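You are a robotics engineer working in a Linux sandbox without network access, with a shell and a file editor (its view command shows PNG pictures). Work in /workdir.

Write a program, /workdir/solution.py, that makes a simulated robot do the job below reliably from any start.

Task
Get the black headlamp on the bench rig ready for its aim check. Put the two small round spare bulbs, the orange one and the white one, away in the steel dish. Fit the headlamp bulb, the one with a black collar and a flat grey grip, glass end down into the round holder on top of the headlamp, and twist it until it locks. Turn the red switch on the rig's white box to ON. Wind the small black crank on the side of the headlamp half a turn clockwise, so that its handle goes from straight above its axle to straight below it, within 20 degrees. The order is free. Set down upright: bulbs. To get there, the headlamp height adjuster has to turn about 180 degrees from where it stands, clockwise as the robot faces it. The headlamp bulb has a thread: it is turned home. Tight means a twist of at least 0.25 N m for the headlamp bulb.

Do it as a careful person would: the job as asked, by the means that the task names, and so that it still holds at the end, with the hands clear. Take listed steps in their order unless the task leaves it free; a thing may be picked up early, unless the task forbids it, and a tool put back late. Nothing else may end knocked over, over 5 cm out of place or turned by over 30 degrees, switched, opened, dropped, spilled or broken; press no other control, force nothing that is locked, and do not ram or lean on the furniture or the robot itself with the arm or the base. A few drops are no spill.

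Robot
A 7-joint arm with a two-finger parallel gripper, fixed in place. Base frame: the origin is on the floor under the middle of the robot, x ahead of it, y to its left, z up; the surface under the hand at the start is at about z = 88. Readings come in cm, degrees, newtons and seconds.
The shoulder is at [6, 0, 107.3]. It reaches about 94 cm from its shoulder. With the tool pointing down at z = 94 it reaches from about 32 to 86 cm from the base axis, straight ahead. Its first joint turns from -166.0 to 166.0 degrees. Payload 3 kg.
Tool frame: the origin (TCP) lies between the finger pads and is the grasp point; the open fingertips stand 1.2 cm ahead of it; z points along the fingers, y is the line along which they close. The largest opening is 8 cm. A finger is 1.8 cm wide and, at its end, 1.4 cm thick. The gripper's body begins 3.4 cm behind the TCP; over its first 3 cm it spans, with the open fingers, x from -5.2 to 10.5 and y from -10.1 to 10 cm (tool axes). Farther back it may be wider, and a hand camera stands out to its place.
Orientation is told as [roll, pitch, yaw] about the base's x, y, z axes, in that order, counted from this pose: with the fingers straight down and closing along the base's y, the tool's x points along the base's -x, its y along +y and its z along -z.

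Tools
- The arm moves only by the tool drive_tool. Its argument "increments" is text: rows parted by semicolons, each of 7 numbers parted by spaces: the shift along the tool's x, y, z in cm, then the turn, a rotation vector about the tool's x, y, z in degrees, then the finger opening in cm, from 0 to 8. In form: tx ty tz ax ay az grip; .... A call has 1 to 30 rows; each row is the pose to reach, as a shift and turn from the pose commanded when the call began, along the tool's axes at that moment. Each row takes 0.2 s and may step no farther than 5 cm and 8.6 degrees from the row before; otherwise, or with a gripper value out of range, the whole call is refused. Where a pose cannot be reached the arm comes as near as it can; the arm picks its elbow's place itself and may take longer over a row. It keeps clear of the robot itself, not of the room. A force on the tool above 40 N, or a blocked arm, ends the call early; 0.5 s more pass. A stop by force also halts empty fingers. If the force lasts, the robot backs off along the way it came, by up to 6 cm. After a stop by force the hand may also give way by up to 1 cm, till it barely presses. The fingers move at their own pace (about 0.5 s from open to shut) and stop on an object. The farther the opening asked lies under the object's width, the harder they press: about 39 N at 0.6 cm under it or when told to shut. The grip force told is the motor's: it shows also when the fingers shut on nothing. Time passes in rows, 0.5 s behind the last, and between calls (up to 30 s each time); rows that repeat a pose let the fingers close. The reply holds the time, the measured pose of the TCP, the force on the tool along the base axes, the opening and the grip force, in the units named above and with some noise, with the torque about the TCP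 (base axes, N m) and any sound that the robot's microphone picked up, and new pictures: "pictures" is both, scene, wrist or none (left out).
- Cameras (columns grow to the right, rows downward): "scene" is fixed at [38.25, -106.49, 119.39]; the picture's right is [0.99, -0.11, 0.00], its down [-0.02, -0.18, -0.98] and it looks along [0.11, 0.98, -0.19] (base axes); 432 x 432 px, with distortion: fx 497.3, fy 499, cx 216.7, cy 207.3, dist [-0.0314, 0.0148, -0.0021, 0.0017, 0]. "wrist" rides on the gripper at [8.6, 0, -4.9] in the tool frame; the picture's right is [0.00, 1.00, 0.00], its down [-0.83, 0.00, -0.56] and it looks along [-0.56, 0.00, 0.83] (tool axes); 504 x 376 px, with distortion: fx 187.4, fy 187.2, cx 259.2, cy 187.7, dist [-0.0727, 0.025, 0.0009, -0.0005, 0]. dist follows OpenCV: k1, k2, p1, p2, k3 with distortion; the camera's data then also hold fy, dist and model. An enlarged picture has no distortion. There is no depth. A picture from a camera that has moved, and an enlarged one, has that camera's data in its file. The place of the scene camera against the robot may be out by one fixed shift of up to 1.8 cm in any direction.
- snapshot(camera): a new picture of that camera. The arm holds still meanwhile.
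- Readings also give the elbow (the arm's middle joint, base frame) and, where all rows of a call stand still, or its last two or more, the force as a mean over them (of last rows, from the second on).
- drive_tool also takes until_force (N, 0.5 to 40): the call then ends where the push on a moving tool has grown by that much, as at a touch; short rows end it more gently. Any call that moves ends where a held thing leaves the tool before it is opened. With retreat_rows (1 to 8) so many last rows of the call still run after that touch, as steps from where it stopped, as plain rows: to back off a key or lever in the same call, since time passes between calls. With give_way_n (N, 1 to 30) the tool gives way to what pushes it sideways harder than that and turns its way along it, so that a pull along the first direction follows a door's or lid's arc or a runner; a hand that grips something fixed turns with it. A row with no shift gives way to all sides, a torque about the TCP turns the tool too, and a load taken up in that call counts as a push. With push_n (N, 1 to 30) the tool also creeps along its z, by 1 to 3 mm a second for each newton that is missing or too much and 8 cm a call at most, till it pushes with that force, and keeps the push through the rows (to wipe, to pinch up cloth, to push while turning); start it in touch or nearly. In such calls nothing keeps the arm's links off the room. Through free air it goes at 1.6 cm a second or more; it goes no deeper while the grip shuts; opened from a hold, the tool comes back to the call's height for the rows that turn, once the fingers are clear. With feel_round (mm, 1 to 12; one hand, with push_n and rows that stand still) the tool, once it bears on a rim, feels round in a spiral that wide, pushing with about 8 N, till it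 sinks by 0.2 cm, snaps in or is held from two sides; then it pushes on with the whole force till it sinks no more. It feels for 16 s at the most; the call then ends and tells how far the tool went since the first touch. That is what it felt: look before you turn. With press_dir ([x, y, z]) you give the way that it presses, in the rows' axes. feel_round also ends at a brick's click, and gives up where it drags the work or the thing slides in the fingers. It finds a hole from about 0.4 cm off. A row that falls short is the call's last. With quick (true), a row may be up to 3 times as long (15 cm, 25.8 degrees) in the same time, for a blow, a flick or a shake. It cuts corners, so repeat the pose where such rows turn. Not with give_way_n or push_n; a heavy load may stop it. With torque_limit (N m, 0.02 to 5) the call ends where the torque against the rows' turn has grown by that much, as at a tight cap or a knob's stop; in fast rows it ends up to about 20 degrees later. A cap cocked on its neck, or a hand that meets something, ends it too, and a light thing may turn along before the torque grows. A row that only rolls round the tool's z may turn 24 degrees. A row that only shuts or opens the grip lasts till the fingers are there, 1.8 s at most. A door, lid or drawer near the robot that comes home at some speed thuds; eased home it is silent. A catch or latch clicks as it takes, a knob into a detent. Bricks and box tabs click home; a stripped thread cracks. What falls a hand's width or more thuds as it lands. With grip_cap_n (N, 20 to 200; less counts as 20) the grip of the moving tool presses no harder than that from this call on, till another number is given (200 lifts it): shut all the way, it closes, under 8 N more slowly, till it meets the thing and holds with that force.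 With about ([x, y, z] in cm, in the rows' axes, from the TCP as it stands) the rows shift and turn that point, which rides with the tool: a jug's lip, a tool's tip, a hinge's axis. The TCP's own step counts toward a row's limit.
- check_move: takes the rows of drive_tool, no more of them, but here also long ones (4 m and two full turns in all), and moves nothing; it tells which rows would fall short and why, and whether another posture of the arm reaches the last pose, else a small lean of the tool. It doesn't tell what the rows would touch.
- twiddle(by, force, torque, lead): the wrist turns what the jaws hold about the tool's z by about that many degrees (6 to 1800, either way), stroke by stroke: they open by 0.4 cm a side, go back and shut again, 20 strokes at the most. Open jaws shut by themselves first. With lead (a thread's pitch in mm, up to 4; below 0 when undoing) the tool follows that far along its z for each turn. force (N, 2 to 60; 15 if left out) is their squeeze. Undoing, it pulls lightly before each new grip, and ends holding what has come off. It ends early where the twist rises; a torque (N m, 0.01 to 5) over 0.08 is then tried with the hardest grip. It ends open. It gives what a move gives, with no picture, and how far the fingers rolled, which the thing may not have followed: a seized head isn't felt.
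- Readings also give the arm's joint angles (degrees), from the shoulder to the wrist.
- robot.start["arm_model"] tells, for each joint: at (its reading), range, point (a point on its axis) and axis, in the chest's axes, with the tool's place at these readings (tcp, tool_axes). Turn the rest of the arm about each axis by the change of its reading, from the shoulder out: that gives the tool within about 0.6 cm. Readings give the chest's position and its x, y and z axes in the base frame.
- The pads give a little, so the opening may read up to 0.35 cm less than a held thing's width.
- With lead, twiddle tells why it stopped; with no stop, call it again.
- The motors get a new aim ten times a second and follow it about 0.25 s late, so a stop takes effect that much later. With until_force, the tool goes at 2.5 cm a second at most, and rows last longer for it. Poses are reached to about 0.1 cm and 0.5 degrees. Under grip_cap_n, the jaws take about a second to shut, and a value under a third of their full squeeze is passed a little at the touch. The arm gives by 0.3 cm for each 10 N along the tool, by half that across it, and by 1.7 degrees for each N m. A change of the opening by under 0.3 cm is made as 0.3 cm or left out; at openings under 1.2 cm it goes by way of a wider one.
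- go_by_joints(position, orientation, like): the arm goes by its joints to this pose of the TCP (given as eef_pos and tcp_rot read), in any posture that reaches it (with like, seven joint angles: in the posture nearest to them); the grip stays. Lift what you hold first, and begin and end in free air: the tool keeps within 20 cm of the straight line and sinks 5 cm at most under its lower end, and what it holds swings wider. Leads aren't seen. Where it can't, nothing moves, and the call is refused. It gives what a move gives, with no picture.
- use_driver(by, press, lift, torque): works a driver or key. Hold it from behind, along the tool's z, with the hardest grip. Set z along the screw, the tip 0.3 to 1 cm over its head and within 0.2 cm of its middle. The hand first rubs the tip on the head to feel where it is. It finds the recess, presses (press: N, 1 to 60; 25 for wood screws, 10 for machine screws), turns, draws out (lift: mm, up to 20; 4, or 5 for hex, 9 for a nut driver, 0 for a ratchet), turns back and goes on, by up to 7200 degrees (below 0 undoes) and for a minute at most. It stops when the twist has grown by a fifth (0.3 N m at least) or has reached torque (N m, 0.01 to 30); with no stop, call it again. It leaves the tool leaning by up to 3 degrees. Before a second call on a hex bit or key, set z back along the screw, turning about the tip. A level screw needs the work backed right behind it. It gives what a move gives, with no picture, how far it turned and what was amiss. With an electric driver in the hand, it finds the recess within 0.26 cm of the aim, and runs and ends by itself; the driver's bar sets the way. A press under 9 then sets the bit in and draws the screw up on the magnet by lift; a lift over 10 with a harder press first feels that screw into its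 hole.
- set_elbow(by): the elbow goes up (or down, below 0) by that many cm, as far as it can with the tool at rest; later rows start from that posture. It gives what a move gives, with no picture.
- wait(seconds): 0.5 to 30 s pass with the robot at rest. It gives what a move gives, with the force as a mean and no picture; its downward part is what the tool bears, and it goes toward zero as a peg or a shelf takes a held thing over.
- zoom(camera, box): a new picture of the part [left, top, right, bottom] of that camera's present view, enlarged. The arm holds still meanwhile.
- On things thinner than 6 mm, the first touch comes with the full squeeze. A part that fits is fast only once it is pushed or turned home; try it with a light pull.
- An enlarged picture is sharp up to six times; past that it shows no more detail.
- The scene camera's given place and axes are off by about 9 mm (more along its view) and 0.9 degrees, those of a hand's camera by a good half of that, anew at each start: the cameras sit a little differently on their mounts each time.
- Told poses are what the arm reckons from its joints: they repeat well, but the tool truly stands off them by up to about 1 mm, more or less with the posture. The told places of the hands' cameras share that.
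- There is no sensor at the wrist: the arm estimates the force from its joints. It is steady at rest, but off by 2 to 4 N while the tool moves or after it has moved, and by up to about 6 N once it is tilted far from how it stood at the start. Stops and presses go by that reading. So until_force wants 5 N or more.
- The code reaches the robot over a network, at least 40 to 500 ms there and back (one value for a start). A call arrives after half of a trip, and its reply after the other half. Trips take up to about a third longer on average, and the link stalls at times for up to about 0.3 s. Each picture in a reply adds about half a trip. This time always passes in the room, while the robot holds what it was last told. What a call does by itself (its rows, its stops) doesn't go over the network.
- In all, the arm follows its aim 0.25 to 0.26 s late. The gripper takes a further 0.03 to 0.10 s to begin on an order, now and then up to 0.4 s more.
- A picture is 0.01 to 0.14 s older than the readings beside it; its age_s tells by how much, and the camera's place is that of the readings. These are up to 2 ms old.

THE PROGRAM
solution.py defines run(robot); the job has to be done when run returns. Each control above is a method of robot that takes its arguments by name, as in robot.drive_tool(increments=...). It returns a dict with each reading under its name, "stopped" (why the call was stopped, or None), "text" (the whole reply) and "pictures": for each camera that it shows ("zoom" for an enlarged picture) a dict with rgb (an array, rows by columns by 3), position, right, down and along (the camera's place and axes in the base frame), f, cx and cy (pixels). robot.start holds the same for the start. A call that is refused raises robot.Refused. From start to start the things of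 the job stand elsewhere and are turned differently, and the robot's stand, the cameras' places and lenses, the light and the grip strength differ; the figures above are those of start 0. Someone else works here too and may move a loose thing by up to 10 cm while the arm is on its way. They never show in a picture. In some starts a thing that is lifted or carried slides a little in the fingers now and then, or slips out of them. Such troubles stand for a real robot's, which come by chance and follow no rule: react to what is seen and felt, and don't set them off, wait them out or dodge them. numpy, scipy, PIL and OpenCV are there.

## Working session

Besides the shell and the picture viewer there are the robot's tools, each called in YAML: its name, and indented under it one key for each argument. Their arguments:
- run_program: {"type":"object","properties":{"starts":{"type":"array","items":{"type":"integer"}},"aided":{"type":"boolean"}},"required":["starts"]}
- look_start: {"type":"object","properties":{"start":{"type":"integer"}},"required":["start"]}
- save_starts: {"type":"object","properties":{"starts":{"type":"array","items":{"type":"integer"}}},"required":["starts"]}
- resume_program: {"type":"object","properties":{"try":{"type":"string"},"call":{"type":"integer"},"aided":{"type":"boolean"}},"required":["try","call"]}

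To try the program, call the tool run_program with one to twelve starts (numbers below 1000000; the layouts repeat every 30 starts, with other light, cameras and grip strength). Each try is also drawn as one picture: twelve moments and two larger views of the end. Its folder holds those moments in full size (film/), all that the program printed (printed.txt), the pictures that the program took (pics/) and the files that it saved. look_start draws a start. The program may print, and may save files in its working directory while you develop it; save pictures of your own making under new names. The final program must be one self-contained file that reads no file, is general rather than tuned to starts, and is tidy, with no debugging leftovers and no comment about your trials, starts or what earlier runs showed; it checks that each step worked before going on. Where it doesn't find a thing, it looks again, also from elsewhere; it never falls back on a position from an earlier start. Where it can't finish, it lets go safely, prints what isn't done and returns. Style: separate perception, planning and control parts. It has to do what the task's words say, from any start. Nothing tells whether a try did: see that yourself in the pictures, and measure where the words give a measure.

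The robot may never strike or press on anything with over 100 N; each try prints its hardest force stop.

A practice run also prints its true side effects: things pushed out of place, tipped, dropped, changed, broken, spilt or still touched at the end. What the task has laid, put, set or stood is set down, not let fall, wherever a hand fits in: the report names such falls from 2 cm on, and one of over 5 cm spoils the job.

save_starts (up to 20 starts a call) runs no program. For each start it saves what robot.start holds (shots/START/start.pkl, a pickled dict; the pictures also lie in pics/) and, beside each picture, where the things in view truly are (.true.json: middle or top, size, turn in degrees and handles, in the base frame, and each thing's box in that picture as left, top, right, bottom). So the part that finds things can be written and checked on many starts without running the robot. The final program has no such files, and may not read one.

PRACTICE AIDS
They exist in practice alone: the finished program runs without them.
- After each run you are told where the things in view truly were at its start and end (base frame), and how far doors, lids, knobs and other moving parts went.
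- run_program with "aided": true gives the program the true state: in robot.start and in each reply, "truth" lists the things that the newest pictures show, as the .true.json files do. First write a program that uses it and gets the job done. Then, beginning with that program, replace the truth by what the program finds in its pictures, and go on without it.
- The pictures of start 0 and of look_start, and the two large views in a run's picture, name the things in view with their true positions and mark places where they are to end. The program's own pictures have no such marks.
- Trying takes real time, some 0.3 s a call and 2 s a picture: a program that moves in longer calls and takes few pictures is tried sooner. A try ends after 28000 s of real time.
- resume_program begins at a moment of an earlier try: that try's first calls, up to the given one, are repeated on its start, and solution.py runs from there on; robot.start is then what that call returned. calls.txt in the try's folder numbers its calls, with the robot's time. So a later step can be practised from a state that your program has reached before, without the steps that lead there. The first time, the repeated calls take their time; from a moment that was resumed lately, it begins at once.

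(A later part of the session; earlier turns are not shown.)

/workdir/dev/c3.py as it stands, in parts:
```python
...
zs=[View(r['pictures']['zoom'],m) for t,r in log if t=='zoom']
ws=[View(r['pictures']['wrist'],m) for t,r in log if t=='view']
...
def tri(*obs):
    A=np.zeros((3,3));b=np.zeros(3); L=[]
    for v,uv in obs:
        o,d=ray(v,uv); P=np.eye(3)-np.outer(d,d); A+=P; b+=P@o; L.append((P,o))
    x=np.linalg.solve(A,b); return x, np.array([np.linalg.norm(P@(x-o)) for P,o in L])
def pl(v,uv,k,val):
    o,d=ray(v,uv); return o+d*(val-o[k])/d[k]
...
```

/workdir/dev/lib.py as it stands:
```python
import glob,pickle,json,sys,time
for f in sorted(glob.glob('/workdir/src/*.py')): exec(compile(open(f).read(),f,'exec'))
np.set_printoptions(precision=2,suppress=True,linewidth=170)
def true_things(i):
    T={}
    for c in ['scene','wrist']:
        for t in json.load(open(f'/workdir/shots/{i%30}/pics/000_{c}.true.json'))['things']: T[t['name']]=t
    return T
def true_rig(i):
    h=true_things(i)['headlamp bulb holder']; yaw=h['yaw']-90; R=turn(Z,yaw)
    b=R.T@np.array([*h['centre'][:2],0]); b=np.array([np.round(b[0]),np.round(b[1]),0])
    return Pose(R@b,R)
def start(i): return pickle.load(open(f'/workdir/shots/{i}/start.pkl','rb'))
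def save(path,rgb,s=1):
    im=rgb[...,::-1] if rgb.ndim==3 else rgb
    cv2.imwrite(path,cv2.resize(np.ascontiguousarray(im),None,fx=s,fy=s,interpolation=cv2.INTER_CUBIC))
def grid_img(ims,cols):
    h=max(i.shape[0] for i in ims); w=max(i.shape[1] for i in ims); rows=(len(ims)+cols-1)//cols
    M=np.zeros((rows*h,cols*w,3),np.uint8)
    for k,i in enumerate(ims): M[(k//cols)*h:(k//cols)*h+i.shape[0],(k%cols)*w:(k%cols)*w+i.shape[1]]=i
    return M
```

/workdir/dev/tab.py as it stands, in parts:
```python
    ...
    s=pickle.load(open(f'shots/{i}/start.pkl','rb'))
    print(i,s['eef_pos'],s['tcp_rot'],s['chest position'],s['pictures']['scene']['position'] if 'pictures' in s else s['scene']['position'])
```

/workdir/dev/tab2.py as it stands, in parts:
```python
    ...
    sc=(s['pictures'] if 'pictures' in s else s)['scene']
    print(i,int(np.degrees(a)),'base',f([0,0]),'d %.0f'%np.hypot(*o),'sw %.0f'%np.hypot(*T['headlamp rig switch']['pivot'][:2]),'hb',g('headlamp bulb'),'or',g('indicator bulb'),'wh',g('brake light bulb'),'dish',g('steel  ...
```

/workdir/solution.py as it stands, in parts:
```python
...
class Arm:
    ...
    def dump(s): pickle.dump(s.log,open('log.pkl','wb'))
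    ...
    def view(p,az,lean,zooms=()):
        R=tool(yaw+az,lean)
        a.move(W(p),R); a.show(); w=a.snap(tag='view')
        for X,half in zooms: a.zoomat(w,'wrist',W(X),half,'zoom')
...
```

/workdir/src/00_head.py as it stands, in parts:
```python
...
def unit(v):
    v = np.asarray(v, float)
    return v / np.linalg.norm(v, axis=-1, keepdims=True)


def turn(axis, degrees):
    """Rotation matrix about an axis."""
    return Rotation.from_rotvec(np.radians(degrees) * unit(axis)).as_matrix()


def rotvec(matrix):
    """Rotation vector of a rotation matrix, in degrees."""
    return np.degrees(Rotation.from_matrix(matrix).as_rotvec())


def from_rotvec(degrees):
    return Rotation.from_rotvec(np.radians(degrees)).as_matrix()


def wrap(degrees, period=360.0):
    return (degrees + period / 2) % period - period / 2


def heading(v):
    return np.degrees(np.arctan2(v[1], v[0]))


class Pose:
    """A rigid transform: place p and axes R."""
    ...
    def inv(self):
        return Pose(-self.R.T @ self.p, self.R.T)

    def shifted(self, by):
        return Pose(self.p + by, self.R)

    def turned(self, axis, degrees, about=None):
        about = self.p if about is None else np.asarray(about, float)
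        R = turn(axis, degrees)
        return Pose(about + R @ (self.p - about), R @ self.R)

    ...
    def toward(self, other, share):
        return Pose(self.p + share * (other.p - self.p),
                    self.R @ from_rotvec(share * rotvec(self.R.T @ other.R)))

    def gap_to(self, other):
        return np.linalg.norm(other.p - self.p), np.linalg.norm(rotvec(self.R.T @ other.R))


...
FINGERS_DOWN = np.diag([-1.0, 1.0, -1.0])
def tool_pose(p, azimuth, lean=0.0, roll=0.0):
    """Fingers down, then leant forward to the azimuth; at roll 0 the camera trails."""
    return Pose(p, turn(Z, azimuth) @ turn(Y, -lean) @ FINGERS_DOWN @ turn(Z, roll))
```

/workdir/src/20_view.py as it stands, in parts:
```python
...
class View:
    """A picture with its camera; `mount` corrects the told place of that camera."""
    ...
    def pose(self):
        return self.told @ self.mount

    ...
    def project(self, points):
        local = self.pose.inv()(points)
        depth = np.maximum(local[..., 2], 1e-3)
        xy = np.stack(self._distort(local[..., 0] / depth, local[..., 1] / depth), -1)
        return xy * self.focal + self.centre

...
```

View /workdir/dev/m1.png

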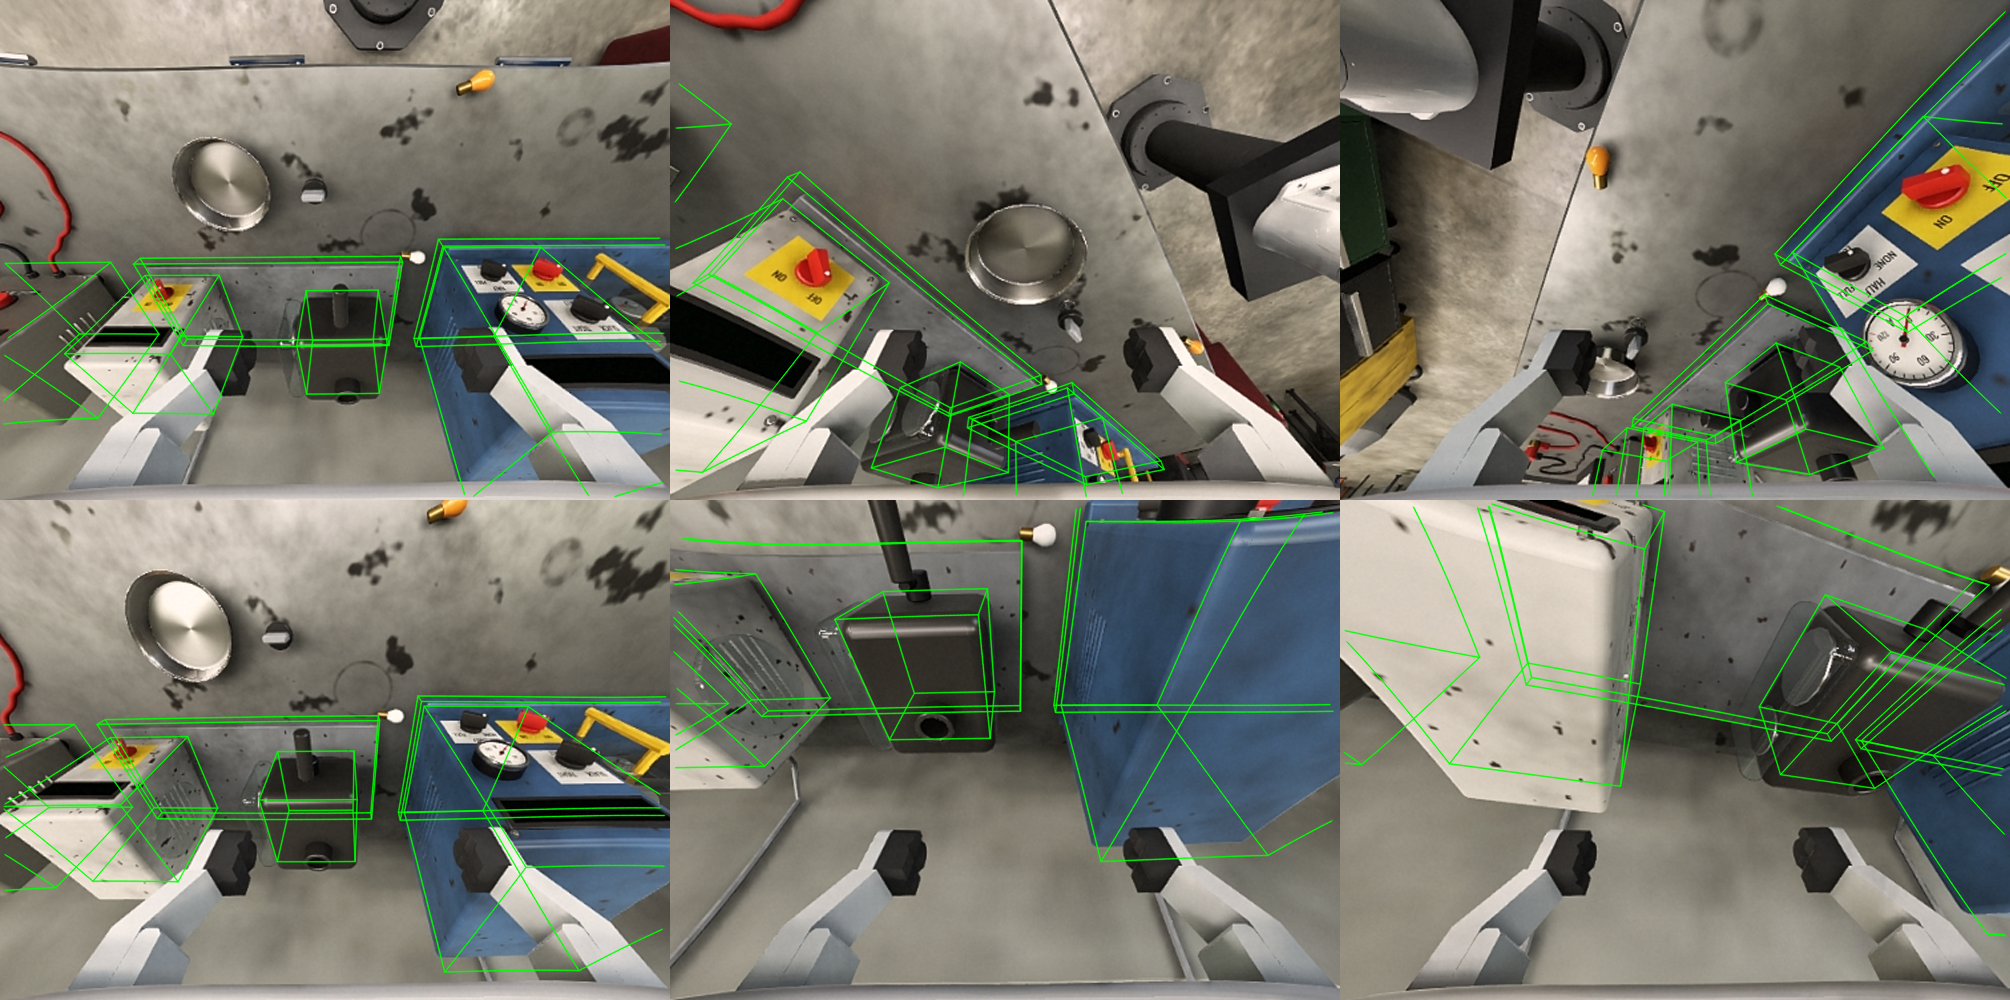

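```bash
cd /workdir; cat > dev/c4.py <<'E'
src=open('/workdir/dev/c3.py').read().split("if __name__")[0]; exec(src)
s=lambda x,y:((x+.5)/1.33-.5,(y+.5)/1.33-.5)
print('blue top back',tri((ws[8],s(441,457)),(ws[9],s(420,346)),(ws[11],s(628,413))))
print('blue top front',pl(ws[9],s(573,41),2,118.5),pl(ws[9],s(573,41),0,-19))
print('blue plate',tri((ws[6],s(443,252)),(ws[8],s(421,199))),pl(ws[9],s(400,150),2,88), pl(ws[9],s(420,20),2,90))
print('white',tri((ws[8],s(178,392)),(ws[11],s(264,312))),tri((ws[11],s(279,56)),(ws[8],s(131,303))))
print('lamp',tri((ws[9],s(324,250)),(ws[8],s(356,368))),pl(ws[9],s(222,250),2,104.5),pl(ws[9],s(146,130),2,104))
print('plate',pl(ws[9],s(345,47),2,89.6),pl(ws[9],s(345,205),2,89.6),pl(ws[1],s(126,195),2,88))
print('tester',pl(ws[0],s(80,275),2,88),pl(ws[8],s(45,235),2,88))
print('wall',pl(ws[9],s(160,205),2,88),'edge',pl(ws[0],s(335,68),2,88), 'cable',pl(ws[0],s(68,230),2,88.5),pl(ws[0],s(45,185),2,88.5))
print('gauge',tri((ws[6],s(563,338)),(ws[8],s(500,254))),'handle',tri((ws[0],s(597,260)),(ws[8],s(592,214))))
print('plate top',tri((zs[1],(143,57)),(zs[0],(195,13))), tri((zs[1],(152,27)),(ws[1],s(126,195))))
E
python3 dev/c4.py
```

```text
blue top back (array([ 10.22,  19.2 , 118.08]), array([0.44, 0.43, 0.03]))
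blue top front [-18.36  19.1  118.5 ] [-19.     8.42 132.83]
blue plate (array([-20.24,  18.82,  88.05]), array([0.1, 0.1])) [-1.54 19.81 88.  ] [-19.09  19.57  90.  ]
white (array([ 10.  , -27.41, 108.58]), array([0.51, 0.51])) (array([-12.59, -27.11, 105.95]), array([0.49, 0.49]))
lamp (array([  6.54,   6.68, 104.88]), array([0.07, 0.07])) [  6.58  -8.65 104.5 ] [-10.71 -11.18 104.  ]
plate [-16.32  10.15  89.6 ] [ 8.89 10.03 89.6 ] [-13.78 -41.69  88.  ]
tester [-12.43 -58.89  88.  ] [-13.5  -57.56  88.  ]
wall [  9.03 -28.64  88.  ] edge [-48.37  -1.37  88.  ] cable [-24.09 -53.46  88.5 ] [-32.91 -51.53  88.5 ]
gauge (array([-20.67,  23.98, 106.09]), array([0.07, 0.07])) handle (array([-20.7 ,  45.64,  94.98]), array([0.29, 0.29]))
plate top (array([-14.31, -41.11,  90.28]), array([1.06, 1.06])) (array([-13.48, -42.  ,  86.89]), array([0.58, 0.58]))
```

```bash
cd /workdir
cat > src/10_model.py <<'E'

# ======================================================================================
# What the things look like (rig frame)
# ======================================================================================

BENCH_Z = 88.0
BENCH_X = (-48.0, -17.0)
BENCH_Y = (-48.0, 48.0)

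LABEL_X, LABEL_Y, LABEL_Z = -14.1, (-37.88, -30.12), (93.05, 99.95)
SWITCH_AXLE = np.array([-14.1, -34.0, 96.0])
SWITCH_OFF, SWITCH_ON = -45.0, 45.0
SWITCH_FRONT_X, SWITCH_THICKNESS = -16.9, 1.2

CRANK_AXLE = np.array([-12.1, -1.0, 99.0])
CRANK_RADIUS, HANDLE_RADIUS, HANDLE_X = 3.8, 1.0, (-22.0, -14.3)

HOLDER_TOP, HOLDER_BORE, HOLDER_RADIUS = 107.7, 1.7, 2.4
SEAT_Z = 105.3

# The headlamp bulb's frame: origin at its foot, z up to the grip, y across the flat grip.
CAGE_RADIUS, COLLAR_RADIUS, COLLAR_Z = 1.3, 1.95, (2.7, 3.7)
TAB_HALF_WIDTH, TAB_THICKNESS, TAB_TOP = 1.65, 1.2, 6.3

GLOBE_RADIUS, SPARE_LENGTH = 1.22, 4.8
DISH_RADIUS, DISH_HEIGHT, DISH_FLOOR = 7.4, 4.2, 0.5

# Opposite corners of the boxes that stand fast.
FIXTURES = {
    "bench": ((-48.5, -200, 0), (10, 200, BENCH_Z)),
    "wall": ((9, -200, 0), (40, 200, 300)),
    "rig plate": ((-16.2, -41.5, 80), (10, 10.2, 89.9)),
    "white box": ((-14.2, -41, 80), (10, -27, 108.5)),
    "headlamp": ((-12.1, -11, 92.3), (7, 6.8, 105)),
    "headlamp stand": ((-8, -6, 80), (3, 4.5, 93)),
    "blue plate": ((-20.3, 18.8, 80), (10, 100, 90.5)),
    "blue box": ((-19, 19.3, 80), (10, 100, 118.2)),
    "blue controls": ((-22.3, 21, 93.5), (-18, 100, 110.5)),
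    "load tester": ((-16, -200, 80), (10, -56.5, 112)),
    "cables": ((-42, -200, 80), (-12, -50.5, 90)),
}

E
cat > src/40_arm.py <<'E'

# ======================================================================================
# Planning
# ======================================================================================

def hand_spheres(opening):
    """Rows of x, y, z and radius, in the tool frame, that fill the hand."""
    rows = []
    for side, x in itertools.product((-1, 1), (-0.45, 0.45)):
        for out, z, radius in ((0.45, 0.75, 0.5), (0.95, 0.75, 0.5), (0.7, -0.1, 0.65),
                               (1.1, -1.2, 0.65), (1.7, -2.2, 0.65), (1.9, -3.1, 0.7)):
            rows.append((x, side * (opening / 2 + out), z, radius))
    rows += [(x, y, -4.9, 1.5) for x in (-0.7, 0.7) for y in np.linspace(-8.6, 8.6, 13)]
    rows += [(0, y, z, radius) for z, radius in ((-6.6, 2.6), (-8.6, 3.0))
             for y in np.linspace(radius - 10.3, 10.3 - radius, 8)]
    rows += [(-4.1, y, z, 1.3) for y in (-1.5, 0, 1.5) for z in (-6.1, -8.0)]
    rows += [(9.3, 0, -6.0, 2.1), (6.5, 0, -7.8, 1.0), (4.5, 0, -8.9, 1.0)]
    rows += [(0, 0, z, 4.6) for z in (-13.5, -17, -20.7, -24.5)]
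    rows += [(0, -6.5, -12.7, 2.6), (0, -9, -10, 2.0)]
    return np.array(rows)


def placed(spheres, pose):
    return np.column_stack([pose(spheres[:, :3]), spheres[:, 3]])


class Kinematics:
    """The arm's chain, for trying a way before it is driven."""

    STRAIGHT_ELBOW = 27.0

    def __init__(self, start):
        model = start["arm_model"]
        chest = Pose(start["chest position"], np.transpose(start["chest axes"]))
        self.at = np.array(model["at"])
        self.low, self.high = np.transpose(model["range"])
        self.low[3] = self.STRAIGHT_ELBOW
        self.points = chest(model["point"])
        self.axes = unit(model["axis"]) @ chest.R.T
        tool_axes = Rotation.from_matrix(np.transpose(model["tool_axes"])).as_matrix()
        self.tool = chest @ Pose(model["tcp"], tool_axes)
        self.shoulder = self.points[0]

    def chain(self, joints):
        """The tool's pose, and a point and the direction of each joint's axis."""
        turns = from_rotvec(self.axes * (joints - self.at)[:, None])
        R, p = np.eye(3), np.zeros(3)
        points, axes = np.empty((7, 3)), np.empty((7, 3))
        for k in range(7):
            points[k], axes[k] = R @ self.points[k] + p, R @ self.axes[k]
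            R = R @ turns[k]
            p = points[k] - R @ self.points[k]
        return Pose(p, R) @ self.tool, points, axes

    def follow(self, joints, goal):
        """The joints that reach a nearby pose with the least motion, or None."""
        for _ in range(12):
            tool, points, axes = self.chain(joints)
            error = np.append((goal.p - tool.p) / 50, np.radians(rotvec(goal.R @ tool.R.T)))
            if np.abs(error).max() < 1e-3:
                return joints
            J = np.vstack([np.cross(axes, tool.p - points).T / 50, axes.T])
            step = J.T @ np.linalg.solve(J @ J.T + 1e-4 * np.eye(6), error)
            joints = joints + np.degrees(step) * min(1.0, 0.3 / np.abs(step).max())
        return None

    def margin(self, joints):
        """Degrees left to the nearest joint limit or to the stretched elbow."""
        return min((joints - self.low).min(), (self.high - joints).min())

    def link_spheres(self, joints):
        """Spheres that fill the forearm and the wrist."""
        _, points, axes = self.chain(joints)
        wrist, along, side = points[5], axes[4], axes[5]
        parts = ((0, -0.8, 5.0), (0, 4, 5.2), (0, 8.2, 5.0), (6, 9, 3.4), (11, 8.3, 3.4),
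                 (17, 5, 4.6), (22, 0, 5.8), (30, 0, 5.8))
        rows = [(*(wrist - back * along + out * side), radius) for back, out, radius in parts]
        return np.array(rows + [(*points[3], 8.0)])


class Room:
    """The obstacles round the rig. Loose ones are tubes: (frame, bore, radius, length)."""

    def __init__(self, rig):
        self.rig = rig
        self.tubes = {"holder": (Pose((0, 0, 100)), 0.0, HOLDER_RADIUS, HOLDER_TOP - 100),
                      "switch": (Pose(SWITCH_AXLE, turn(Y, -90)), 0.0, 2.0, 2.9),
                      "hub": (Pose(CRANK_AXLE, turn(Y, -90)), 0.0, 1.35, 2.9)}
        self.set_crank(0.0)

    def set_crank(self, angle):
        root = crank_handle(angle, HANDLE_X[1] + 1.5)
        length = HANDLE_X[1] + 1.5 - HANDLE_X[0]
        self.tubes["handle"] = (Pose(root, turn(Y, -90)), 0.0, HANDLE_RADIUS, length)

    def put(self, name, foot, radius, height, bore=0.0):
        self.tubes[name] = (Pose(self.rig.inv()(foot)), bore, radius, height)

    def remove(self, name):
        self.tubes.pop(name, None)

    def gaps(self, spheres, ignore=()):
        """The least distance of the spheres from each obstacle."""
        centres, radii = self.rig.inv()(spheres[:, :3]), spheres[:, 3]
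        gaps = {}
        for name, (low, high) in FIXTURES.items():
            if name not in ignore:
                gaps[name] = np.min(outside(np.maximum(low - centres, centres - high)) - radii)
        for name, (frame, bore, radius, length) in self.tubes.items():
            if name not in ignore:
                x, y, z = frame.inv()(centres).T
                r = np.hypot(x, y)
                beyond = np.column_stack([np.maximum(r - radius, bore - r if bore else -radius),
                                          np.maximum(-z, z - length)])
                gaps[name] = np.min(outside(beyond) - radii)
        return gaps

    def clearance(self, spheres, ignore=()):
        return min(self.gaps(spheres, ignore).values())


def outside(beyond):
    """Signed distance from a box, given how far a point lies beyond it along each axis."""
    return np.linalg.norm(np.maximum(beyond, 0), axis=1) + np.minimum(beyond.max(1), 0)


def crank_handle(angle, x):
    """The handle's axis at depth x, with the crank wound clockwise from straight up."""
    return np.array([x, 0, 0]) + CRANK_AXLE * (Y + Z) + turn(X, angle) @ Z * CRANK_RADIUS

E
cat > dev/k1.py <<'E'
exec(open('/workdir/dev/lib.py').read())
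import re
# does least-motion IK predict the arm's posture?
for i in [0,1]:
    s=start(i); K=Kinematics(s); q=np.array(s['joint angles'])
    for line in open(f'runs/006_start{i}/printed.txt'):
        L=re.findall(r'\[[^\]]*\]',line)
        if len(L)<5: continue
        p,r,_,_,qq=[np.array(eval(x)) for x in L[:5]]
        goal=Pose(p,Rotation.from_euler('xyz',r,degrees=True).as_matrix()@FINGERS_DOWN); cur=K.chain(q)[0]
        t=time.time()
        for k in np.linspace(0,1,15)[1:]:
            q2=K.follow(q,cur.toward(goal,k))
            if q2 is None: break
            q=q2
        print(np.round(q-qq),np.round(K.chain(qq)[0].gap_to(goal),2),round(time.time()-t,3)); q=qq
ims=[]
for i,s in [(15,start(15)),(12,start(12)),(6,start(6))]:
    K=Kinematics(s); q=np.array(s['joint angles']); v=View(s['pictures']['scene'])
    S=np.vstack([K.link_spheres(q),placed(hand_spheres(8),K.chain(q)[0])])
    im=cv2.resize(v.rgb,None,fx=3,fy=3,interpolation=cv2.INTER_CUBIC); uv=(v.project(S[:,:3])+.5)*3; rr=S[:,3]*v.focal[0]*3/v.pose.inv()(S[:,:3])[:,2]
    m=np.zeros(im.shape[:2],np.uint8)
    for c,r in zip(uv,rr): cv2.circle(m,(int(c[0]),int(c[1])),int(r),255,-1)
    cv2.drawContours(im,cv2.findContours(m,cv2.RETR_LIST,cv2.CHAIN_APPROX_NONE)[0],-1,(255,0,0),1)
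    x0={15:60,12:0,6:400}[i]; ims.append(im[:520,x0:x0+640])
save('dev/m1.png',grid_img(ims,3))
E
python3 dev/k1.py
```

```text
[-0. -0.  0.  0.  0. -0. -0.] [0.03 0.09] 0.004
[-0. -0.  0.  0. -0. -0.  0.] [0.12 0.11] 0.005
[ 0. -0. -0.  0.  0. -0. -0.] [0.06 0.14] 0.004
[ 0. -0. -0.  0. -0. -0.  0.] [0.07 0.05] 0.006
[ 0. -0. -0. -0. -0.  0. -0.] [0.11 0.05] 0.006
[-0.  0. -0.  0. -0. -0.  0.] [0.11 0.12] 0.005
[-0. -0.  0. -0.  0.  0. -0.] [0.07 0.09] 0.006
[ 1.  0. -1.  0. -1. -0.  1.] [0.09 0.1 ] 0.004
[-2. -0.  1.  0.  0. -0. -0.] [0.05 0.08] 0.005
[-1.  0.  2.  0. -0.  0.  0.] [0.06 0.09] 0.004
[ 2. -0. -2.  0.  1. -0. -1.] [0.04 0.06] 0.004
[-1. -2.  2.  4. -1. -2.  0.] [0.11 0.09] 0.005
[-1. -0.  0. -0.  0.  0. -0.] [0.04 0.05] 0.005
[-0. -0.  0.  0.  0. -0. -0.] [0.04 0.08] 0.005
[ 0.  0. -0. -0.  0.  0. -0.] [0.02 0.1 ] 0.003
[-0. -0.  0.  0. -0. -0. -0.] [0.06 0.12] 0.004
[-0.  0.  0. -0. -0.  0. -0.] [0.07 0.08] 0.005
[ 0.  0. -0.  0. -0. -0.  0.] [0.05 0.09] 0.005
[-11. -12.   5.  -1.  11.   7.  -9.] [0.04 0.04] 0.005
[-7. -7.  5. -1.  7.  3. -6.] [0.08 0.11] 0.003
[ 0. -0. -0.  0. -0. -0.  0.] [0.05 0.02] 0.004
[ 0.  0. -0. -0.  0.  0.  0.] [0.04 0.13] 0.004
[-0. -0.  0.  0. -0. -0.  0.] [0.02 0.13] 0.003
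[-0. -0.  0.  0. -0.  0.  0.] [0.04 0.03] 0.003
```

View /workdir/dev/m1.png

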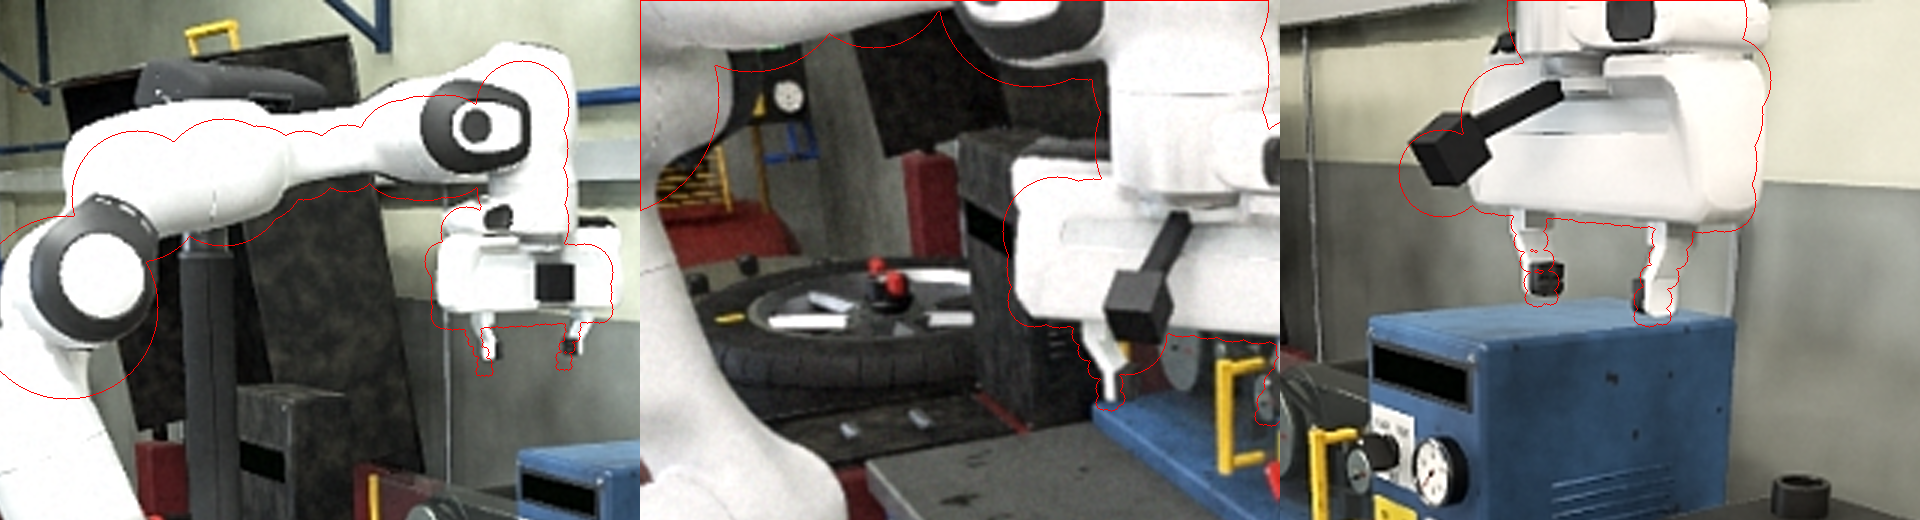

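```bash
cd /workdir; sed -i 's/rows += \[(0, -6.5, -12.7, 2.6), (0, -9, -10, 2.0)\]/rows += [(0, -6.5, -12.7, 2.6), (0, 8.6, -10.2, 2.0)]/' src/40_arm.py
cat > dev/k2.py <<'E'
exec(open('/workdir/dev/lib.py').read())
def seed_ik(K,goal):
    az=heading(goal.p-K.shoulder); q=np.array([az,-10,0,110,0,80,-45.]); cur=K.chain(q)[0]
    tw=-wrap(heading(-goal.R[:,0]*[1,1,0])-heading(-cur.R[:,0])); q[6]+=tw; cur=K.chain(q)[0]
    for k in np.linspace(0,1,10)[1:]:
        q=K.follow(q,cur.toward(goal,k))
        if q is None: return None
    return q
for i in range(30):
    s=start(i); K=Kinematics(s); rig=true_rig(i); T=true_things(i); room=Room(rig)
    d=T['steel parts dish']['centre']; room.put('dish',[d[0],d[1],88],7.5,4.2,6.2)
    for n in ['indicator bulb','brake light bulb']:
        t=T[n]; u=turn(Z,t['yaw'])@X; g=np.array(t['centre'])+1.2*u
        C=[]
        for dl,flip,lean,side in itertools.product([0,-15,15,-30,30,90],[0,180],[0,-10,10,-20,20,-30,-40],[0,-8,8,-15,15]):
            P=tool_pose(g if dl!=90 else t['centre'],t['yaw']+dl+flip,lean); P=P.turned(P.R[:,0],side)
            H=hand_spheres(3.6 if dl!=90 else 6); S=placed(H,P); P=P.shifted(Z*(88.25-(S[:24,2]-S[:24,3]).min())); S=placed(H,P)
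            gp=room.gaps(S,['bench']); gp['bench']=(S[24:,2]-S[24:,3]).min()-88
            if min(gp.values())<-.5: continue
            C.append((abs(dl)/30+abs(lean)/25+abs(side)/10,dl,flip,lean,side,P,gp))
        C.sort(key=lambda c:c[0]); best=None
        for c in C:
            if best and min(c[6].values())<best[0]: continue
            q=seed_ik(K,c[5])
            if q is None or K.margin(q)<5: continue
            gp=dict(c[6]); gp.update({'arm '+k:v for k,v in room.gaps(K.link_spheres(q)).items()})
            k=min(gp,key=gp.get)
            if best is None or gp[k]>best[0]: best=(gp[k],k,c[:5],np.round(q))
            if gp[k]>1.0: break
        if best is None or best[2][0]>0 or best[0]<1: print(i,n[:5],rig.inv()(g)[:2],int(wrap(t['yaw']-heading(rig.R[:,0]))),best and (round(best[0],2),*best[1:]))
E
python3 dev/k2.py
```

```text
0 indic [-47.23  18.82] 111 (np.float64(3.56), 'bench', (1.2, 0, 180, -30, 0), array([ 11., -18., -16., 167.,  30.,  48.,  41.]))
0 brake [-17.6  14.3] 85 (np.float64(0.56), 'blue box', (1.9, 0, 0, 10, 15), array([  -3.,   16.,    2.,  130.,   24.,   20., -106.]))
1 indic [-20.61  -7.54] -95 (np.float64(1.46), 'handle', (6.1, 90, 180, -40, -15), array([  35.,    9.,   12.,  139., -106.,   22.,  -68.]))
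1 brake [-10.72  13.3 ] -25 (np.float64(0.08), 'blue box', (4.9, 90, 0, 10, 15), array([ 67.,  24.,  -2., 118.,  -9.,  21., -35.]))
5 brake [-18.63  17.68] 101 None
6 brake [-31.2  19.2] 90 (np.float64(1.13), 'blue controls', (0.5, -15, 0, 0, 0), array([ 18.,   4.,  -0., 143.,   0.,  32., -57.]))
7 brake [-10.21  17.42] -180 None
8 brake [-21.69  15.78] -20 (np.float64(1.36), 'blue box', (3.8, 90, 0, 20, 0), array([ 63.,  18.,   2., 127.,  34.,  27., -80.]))
9 brake [-26.92  25.45] 146 (np.float64(1.16), 'blue controls', (1.3, 15, 180, 20, 0), array([ 67.,  12.,  -1., 136., -38.,  20.,  74.]))
10 brake [-24.68  -5.77] -88 (np.float64(1.93), 'headlamp', (0.4, 0, 0, -10, 0), array([ 31.,  15.,  -1., 126.,  15.,  42.,  63.]))
11 brake [-21.23  15.38] -91 (np.float64(1.29), 'arm blue controls', (1.3, -15, 180, 20, 0), array([ 55.,  10.,  -2., 136.,  38.,  31., -98.]))
13 indic [-28.29 -11.35] -141 (np.float64(1.24), 'dish', (0.4, 0, 180, -10, 0), array([ 19.,  10.,   1., 134., -14.,  41., -53.]))
16 brake [-27.1   21.17] -65 (np.float64(1.42), 'blue controls', (3.4000000000000004, 30, 180, -40, 8), array([ 67.,  18.,  -1., 127., -82.,  27., -52.]))
17 brake [-15.7   13.01] -48 (np.float64(1.01), 'blue box', (2.5, -30, 180, 0, 15), array([ 16.,  28.,  -0., 110.,  -2.,  27., -85.]))
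19 brake [-29.99  38.93] 41 (np.float64(1.49), 'blue controls', (0.5, -15, 0, 0, 0), array([ 83.,  14.,   0., 129.,   0.,  37.,  12.]))
21 indic [-19.74   4.12] 143 (np.float64(1.38), 'rig plate', (1.3, 15, 180, 20, 0), array([ 56.,  17.,  -4., 130., -30.,  18.,  57.]))
22 indic [-21.87  -7.59] -124 (np.float64(1.63), 'headlamp', (0.4, 0, 180, 10, 0), array([ -4.,  20.,   1., 122.,  15.,  34., -72.]))
24 indic [-30.29  19.67] -48 (np.float64(1.01), 'blue controls', (0.5, 15, 0, 0, 0), array([ 50.,   5.,  -0., 142.,   0.,  33.,  38.]))
25 brake [-7.64 12.28] -81 None
26 indic [-30.24  20.78] -57 (np.float64(1.63), 'blue controls', (1.0, 30, 0, 0, 0), array([ 58.,  -0.,  -0., 149.,   0.,  31.,  40.]))
28 indic [-21.54  -3.94] -40 (np.float64(2.06), 'handle', (1.6, 0, 180, -40, 0), array([ 70.,  20.,   1., 122., -67.,  40., -59.]))
29 indic [-41.94  10.29] 41 (np.float64(4.77), 'bench', (0.4, 0, 0, -10, 0), array([ 52., -17.,   3., 166.,  -7.,  40., -25.]))
```

```bash
cd /workdir; cat > src/60_driver.py <<'E'

# ======================================================================================
# Control
# ======================================================================================

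class Driver:
    """The robot's controls, in terms of poses in the base frame."""

    def __init__(self, robot):
        self.robot = robot
        self.mount = Pose()
        self.opening = 8.0
        self.read(robot.start)
        self.aim = self.pose

    def read(self, reply):
        angles = Rotation.from_euler("xyz", reply["tcp_rot"], degrees=True)
        self.pose = Pose(reply["eef_pos"], angles.as_matrix() @ FINGERS_DOWN)
        self.joints = np.array(reply["joint angles"])
        self.force = np.array(reply.get("mean force", reply["ft_force"]))
        self.torque = np.array(reply["ft_torque"])
        self.gap = reply["finger_gap"]
        self.stopped = reply["stopped"]
        self.text = reply["text"]

    def drive(self, rows, opening=None, **options):
        """Drives through closely spaced poses; tells whether it came to the last one."""
        if opening is not None:
            self.opening = float(np.clip(opening, 0, 8))
        for first in range(0, len(rows), 30):
            part = rows[first:first + 30]
            steps = [self.aim.inv() @ pose for pose in part]
            text = ";".join(" ".join(f"{n:.3f}" for n in (*s.p, *rotvec(s.R), self.opening))
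                            for s in steps)
            self.read(self.robot.drive_tool(increments=text, **options))
            self.aim = self.pose if self.stopped else part[-1]
            if self.stopped:
                return False
        return True

    def move(self, *goals, step=4.0, swing=7.5, rest=0, **options):
        """Drives straight from goal to goal, by at most `step` and `swing` a row."""
        rows = subdivide([self.aim, *goals], step, swing)
        return self.drive(rows + rows[-1:] * rest, **options)

    def settle(self, goal, within=0.06):
        """Takes out what is left of the error to a goal in free air."""
        for _ in range(3):
            distance, angle = self.pose.gap_to(goal)
            if distance < within and angle < 6 * within:
                break
            self.aim = self.pose
            self.move(goal, step=1.0, rest=1)

    def set_fingers(self, opening, **options):
        self.drive([self.aim] * 2, opening, **options)

    def set_posture(self, joints):
        """Swings the elbow toward these joint angles, with the tool staying where it is."""
        angles = Rotation.from_matrix(self.aim.R @ FINGERS_DOWN).as_euler("xyz", degrees=True)
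        self.read(self.robot.go_by_joints(position=self.aim.p.tolist(),
                                          orientation=angles.tolist(), like=joints.tolist()))

    def look(self, camera="wrist"):
        picture = self.robot.snapshot(camera=camera)["pictures"][camera]
        return View(picture, self.mount, True) if camera == "wrist" else View(picture)

    def enlarge(self, view, point, radius):
        """An enlarged picture of a ball round a point; `view` is the camera's present view."""
        depth = max(view.pose.inv()(point)[2], 1.0)
        half = np.clip(radius * view.focal[0] / depth * view.size / view.size.min(),
                       view.size / 14, view.size / 2)
        middle = np.clip(view.project(point), half, view.size - half)
        box = np.round(np.append(middle - half, middle + half)).astype(int).tolist()
        reply = self.robot.zoom(camera="wrist" if view.hand_in_view else "scene", box=box)
        return View(reply["pictures"]["zoom"], view.mount)

E
cat >> src/00_head.py <<'E'

def subdivide(poses, step, swing):
    """The poses after the first on the straight ways between the given ones."""
    rows = []
    for a, b in zip(poses, poses[1:]):
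        distance, angle = a.gap_to(b)
        count = int(np.ceil(max(distance / step, angle / swing, 1)))
        rows += [a.toward(b, (k + 1) / count) for k in range(count)]
    return rows

E
cat > dev/tools.py <<'E'
import pickle
np.set_printoptions(precision=2,suppress=True,linewidth=200)
LOG=[]
def truth_of(robot):
    rep=robot.snapshot(camera='wrist'); T={x['name']:x for x in rep['truth']}
    return T
def rig_from_truth(robot):
    h={x['name']:x for x in robot.start['truth']}['headlamp bulb holder']; R=turn(Z,h['yaw']-90)
    return Pose(R@np.round(R.T@np.array([*h['centre'][:2],0])),R)
OUT=open('out.txt','w')
def say(*a): print(*a,file=OUT,flush=True)
def show(d,tag,rig=Pose()):
    extra=[x for x in d.text.split('\n') if not x.startswith(('time_s','eef','tcp','ft_','finger','joint','elbow','chest','mean'))]
    say(tag,rig.inv()(d.pose.p),'err',np.array(d.pose.gap_to(d.aim)),'F',d.force@rig.R,'T',d.torque@rig.R,'gap',d.gap,np.round(d.joints).astype(int),extra)
def keep(tag,v):
    LOG.append((tag,dict(rgb=v.rgb,position=v.told.p,right=v.told.R[:,0],down=v.told.R[:,1],along=v.told.R[:,2],f=v.focal[0],fy=v.focal[1],cx=v.centre[0],cy=v.centre[1],dist=v.dist)))
    pickle.dump(LOG,open('log.pkl','wb')); return v
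E
cat > dev/e5.py <<'E'
def run(robot):
    d=Driver(robot); rig=rig_from_truth(robot); P=lambda *a:rig@tool_pose(*a)
    for p,az,lean in [([-38,0,124],0,0),([-38,-28,112],55,0),([-36,-8,112],0,-22),([-36,-14,106],85,15),([-38,2,108],0,22),([-38,22,112],-60,0),([-38,8,106],-95,15)]:
        d.move(P(p,az,lean)); keep('view',d.look())
    d.move(P([-32,12,104],0,10)); d.move(P([-28,13,100],0,25)); w=keep('alley',d.look()); keep('alleyz',d.enlarge(w,rig([-9,17.5,89.2]),5))
    d.move(P([-30,6,104],10,25));  w=keep('alley',d.look()); keep('alleyz',d.enlarge(w,rig([-9,17.5,89.2]),4))
    d.move(P([-32,10,126],0,0)); d.move(P([-8,13,126],0,-15)); w=keep('alley',d.look()); keep('alleyz',d.enlarge(w,rig([-9,17.5,89.2]),4))
    d.move(P([-34,0,126],0,0)); d.move(P([-32,-34,106],0,35))
    def sw(a,back=0): return rig@tool_pose([-16.5-back,-34,96.7],0,35).turned(X,a,SWITCH_AXLE)
    d.move(sw(-30,4),opening=4); d.settle(sw(-30,4)); d.move(sw(-30),step=1); d.settle(sw(-30)); show(d,'at',rig)
    now=lambda n:truth_of(robot).get(n,{}).get('now')
    d.set_fingers(0); show(d,'shut %s'%now('headlamp rig switch'),rig)
    a=-30
    for b in [-15,0,15,25,35,42,45,48,51]:
        d.move(*[sw(x) for x in np.linspace(a,b,4)[1:]],rest=2); a=b; show(d,'sw %d %s'%(b,now('headlamp rig switch')),rig)
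    s=d.look('scene'); keep('sw',d.enlarge(s,rig([-20,-34,97]),16))
    d.move(sw(45)); d.set_fingers(3); d.move(sw(45,5)); show(d,'off %s'%now('headlamp rig switch'),rig)
    d.move(P([-30,-34,108],0,45),opening=5)
    def cr(a,back=0): return rig@tool_pose(crank_handle(a,-20-back),0,45)
    d.move(cr(0,6)); d.move(cr(0),step=1); d.settle(cr(0)); d.set_fingers(0,grip_cap_n=20); show(d,'shut',rig)
    for a in range(0,180,20):
        d.move(*[cr(a+x) for x in (5,10,15,20)],rest=2); show(d,'cr %d %s'%(a+20,now('headlamp height adjuster')),rig)
    keep('cr',d.enlarge(s,rig([-20,-1,99]),14))
    d.set_fingers(4); d.move(cr(180,6)); show(d,'off %s'%now('headlamp height adjuster'),rig)
    d.move(P([-38,0,108],0,0),opening=8)
    K=Kinematics(robot.start); q=d.joints+[20,0,-20,0,0,0,0]; q=K.follow(q,d.aim); say('like',q); t=robot.wait(seconds=0.5)['time_s']
    d.set_posture(q); show(d,'posture',rig); say(d.text[:20],t)
E
cat src/*.py dev/tools.py dev/e5.py > solution.py
```

```text
(no output)
```

run_program:
  starts: [7]
  aided: true

```text
start 7: the program ran to its end; ended at 129 s after 89 calls; force stops 1, the hardest at 993 N; side effects: headlamp bulb tipped; headlamp bulb on the floor; picture: runs/007_start7/film.png
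truly, at the start (base frame, cm): indicator bulb middle [27.4, 31.0, 89.2], turned 95.0 degrees; steel parts dish middle [64.6, 5.0, 90.1], turned -106.0 degrees; brake light bulb middle [49.9, 60.4, 89.2], turned -135.0 degrees; headlamp bulb holder middle [68.6, 54.4, 106.4], turned 135.0 degrees; headlamp rig switch middle [81.8, 19.6, 96.0], turned to 0.0 degrees (shut 0.0, open 90.0); headlamp height adjuster middle [57.7, 42.1, 101.3], turned to -0.0 degrees (shut 0.0, open 360.0); headlamp bulb middle [49.5, 28.3, 91.1], turned -45.0 degrees; alternator load dial middle [36.9, 57.4, 97.0], turned to 0.0 degrees (shut 0.0, open 120.0); belt tension knob middle [30.2, 64.1, 106.0], turned to -0.0 degrees (shut 0.0, open 90.0)
truly, at the end (base frame, cm): indicator bulb middle [27.4, 31.0, 89.2], turned 95.0 degrees; steel parts dish middle [64.6, 5.0, 90.1], turned -106.0 degrees; brake light bulb middle [49.9, 60.4, 89.2], turned -135.0 degrees; headlamp bulb holder middle [68.6, 54.4, 106.4], turned 135.0 degrees; headlamp rig switch middle [81.8, 19.6, 96.0], turned to 88.5 degrees (shut 0.0, open 90.0); headlamp height adjuster middle [59.1, 40.7, 97.9], turned to 118.6 degrees (shut 0.0, open 360.0); alternator load dial middle [36.9, 57.4, 97.0], turned to 0.0 degrees (shut 0.0, open 120.0); headlamp reflector middle [73.3, 45.9, 99.0], turned to 0.1 degrees (shut 0.0, open 360.0); alternator rig switch middle [30.2, 64.1, 97.0], turned to 0.0 degrees (shut 0.0, open 90.0); pulley drawer middle [58.8, 23.5, 68.7], slid to 0.0 (shut 0.0, open 40.0)
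truly, parts that move: headlamp rig switch turns from 0 (shut) to 90 (open) degrees: 0 at the start, 0 to 90 on the way, 88.5 at the end; headlamp height adjuster turns from 0 (shut) to 360 (open) degrees: -0 at the start, -0.5 to 118.6 on the way, 118.6 at the end; alternator load dial turns from 0 (shut) to 120 (open) degrees: 0 at the start, 0 to 0 on the way, 0 at the end; belt tension knob turns from 0 (shut) to 90 (open) degrees: -0 at the start, -0 to -0 on the way, -0 at the end; headlamp reflector turns from 0 (shut) to 360 (open) degrees: -0 at the start, -0 to 0.1 on the way, 0.1 at the end; battery load tester load 10 s button slides from 0 (shut) to 6 (open) mm: -0 at the start, -0 to -0 on the way, -0 at the end; pulley drawer slides from 0 (shut) to 400 (open) mm: 0 at the start, 0 to 0 on the way, 0 at the end; alternator rig switch turns from 0 (shut) to 90 (open) degrees: 0 at the start, 0 to 0 on the way, 0 at the end
```

```bash
cd /workdir; cat runs/007_start7/out.txt | cut -c1-330
```

```text
at [-16.47 -33.67  96.65] err [0.06 0.27] F [-2.33 -1.06 -1.5 ] T [-0.01 -0.48 -0.07] gap 4.0 [ 42  40 -26  97  61   4 -86] []
shut 13.5 [-16.48 -33.65  96.65] err [0.05 0.19] F [-3.09 -1.17  0.97] T [ 0.16 -0.28  0.03] gap 1.06 [ 43  40 -27  98  61   4 -86] []
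sw -15 28.4 [-16.49 -33.82  96.73] err [0.05 0.34] F [-1.59 -0.74  2.58] T [ 0.04 -0.47  0.15] gap 1.06 [ 39  38 -27  95  60  20 -79] []
sw 0 43.6 [-16.52 -34.    96.74] err [0.05 0.09] F [-1.96 -1.03  1.35] T [ 0.13 -0.37  0.16] gap 1.06 [ 33  38 -25  90  60  36 -73] []
sw 15 58.3 [-16.5  -34.21  96.72] err [0.05 0.23] F [-0.98  0.4  -1.06] T [-0.1  -0.06  0.04] gap 1.06 [ 26  40 -22  84  62  51 -67] []
sw 25 68.2 [-16.52 -34.33  96.69] err [0.07 0.37] F [-3.54 -0.44 -0.27] T [-0.04  0.02 -0.37] gap 1.06 [ 21  43 -20  79  64  60 -63] []
sw 35 78.4 [-16.51 -34.46  96.62] err [0.07 0.3 ] F [-0.65  1.71 -0.04] T [ 0.13 -0.12 -0.29] gap 1.06 [ 16  47 -18  73  66  70 -58] []
sw 42 85.2 [-16.54 -34.51  96.55] err [0.06 0.36] F [-3.17  0.96 -0.55] T [-0.   -0.07 -0.17] gap 1.06 [ 13  49 -16  69  68  75 -55] []
sw 45 88.5 [-16.53 -34.55  96.52] err [0.07 0.3 ] F [-2.26  0.18 -0.26] T [ 0.24  0.1  -0.12] gap 1.06 [ 12  50 -15  67  69  78 -54] ['heard: click']
sw 48 90.0 [-16.49 -34.6   96.5 ] err [0.08 0.65] F [-3.36  1.41 -0.01] T [-0.35  0.06 -0.49] gap 1.06 [ 11  52 -14  65  69  80 -52] []
sw 51 90.0 [-16.5  -34.62  96.49] err [0.09 1.87] F [-2.93  1.27 -0.26] T [-0.78 -0.1  -0.22] gap 1.12 [ 10  53 -13  64  70  82 -51] []
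off 88.5 [-21.54 -34.51  96.47] err [0.05 0.18] F [ 0.92  1.48 -0.3 ] T [-0.08 -0.01 -0.1 ] gap 2.94 [ 13  43 -18  80  70  78 -60] []
shut [-19.98  -0.96 102.81] err [0.05 0.15] F [-2.96  0.3  -0.75] T [-0.   -0.24 -0.3 ] gap 2.14 [ 48  10  -1 126  73  -2 -72] []
cr 20 12.0 [-19.97  -1.78 102.67] err [0.53 0.59] F [-2.76  8.9   2.79] T [ 0.03 -0.11 -0.25] gap 2.18 [ 47  10  -1 125  75   0 -74] []
cr 40 34.2 [-19.98  -3.15 102.26] err [0.45 0.53] F [-4.07  5.4   8.32] T [ 0.22 -0.05 -0.33] gap 2.14 [ 45  10   0 124  79   1 -79] []
cr 60 51.9 [-19.98  -4.   101.14] err [0.38 0.44] F [-1.26  3.25  4.82] T [ 0.25 -0.14 -0.13] gap 2.18 [ 47  12  -4 123  86   2 -86] []
cr 80 69.0 [-19.97  -4.55  99.94] err [0.34 0.53] F [-3.25  3.    7.26] T [ 0.15 -0.19 -0.18] gap 2.18 [ 46  13  -3 122  92   2 -92] []
cr 100 88.0 [-19.98  -4.81  98.42] err [0.1  0.18] F [-1.69 -2.04  2.42] T [ 0.1  -0.37  0.16] gap 2.14 [  46   15   -3  120   99    2 -100] []
cr 120 101.8 [-19.99  -4.74  97.26] err [0.47 0.43] F [ -0.13 -11.53   5.66] T [0.51 0.08 0.33] gap 2.18 [  46   17   -3  119  102    2 -103] []
cr 140 118.6 [-37.5   -6.98  89.83] err [0. 0.] F [-55.86  44.41 130.3 ] T [1.43 1.19 0.6 ] gap 0.0 [ 94  16 -47 151  66 -11 -70] ['stops so far: 1, the hardest at 993 N', 'stopped in row 3: the force on the tool passed its limit at 993 N (the readings are from after the stop); the commanded pose is now the measured one']
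cr 160 118.6 [-16.61   0.52 102.01] err [ 7.92 22.19] F [-2.28 -0.53 -0.91] T [ 0.17 -0.13 -0.32] gap 0.0 [ 74  16 -34 118 101  26 -83] ['stops so far: 1, the hardest at 993 N']
cr 180 118.6 [-16.63   1.8  102.23] err [ 8.28 22.26] F [-1.35 -0.33 -0.5 ] T [ 0.27 -0.24 -0.11] gap 0.0 [ 75  15 -34 119 102  24 -83] ['stops so far: 1, the hardest at 993 N']
off 118.6 [-22.63   1.78 101.71] err [ 7.84 22.17] F [-1.06  0.78 -0.4 ] T [ 0.11 -0.15 -0.21] gap 4.0 [ 76   6 -33 129 106  21 -92] ['stops so far: 1, the hardest at 993 N']
like [ 74.43 -20.64 -34.17 135.39 -12.9   62.52   3.03]
posture [-38.    -0.01 107.99] err [0.01 0.1 ] F [-0.28  0.71 -1.2 ] T [0.   0.04 0.16] gap 8.0 [ 77 -21 -37 135 -14  63   4] ['stops so far: 1, the hardest at 993 N']
time_s: 129.0
eef_po 126.4
```

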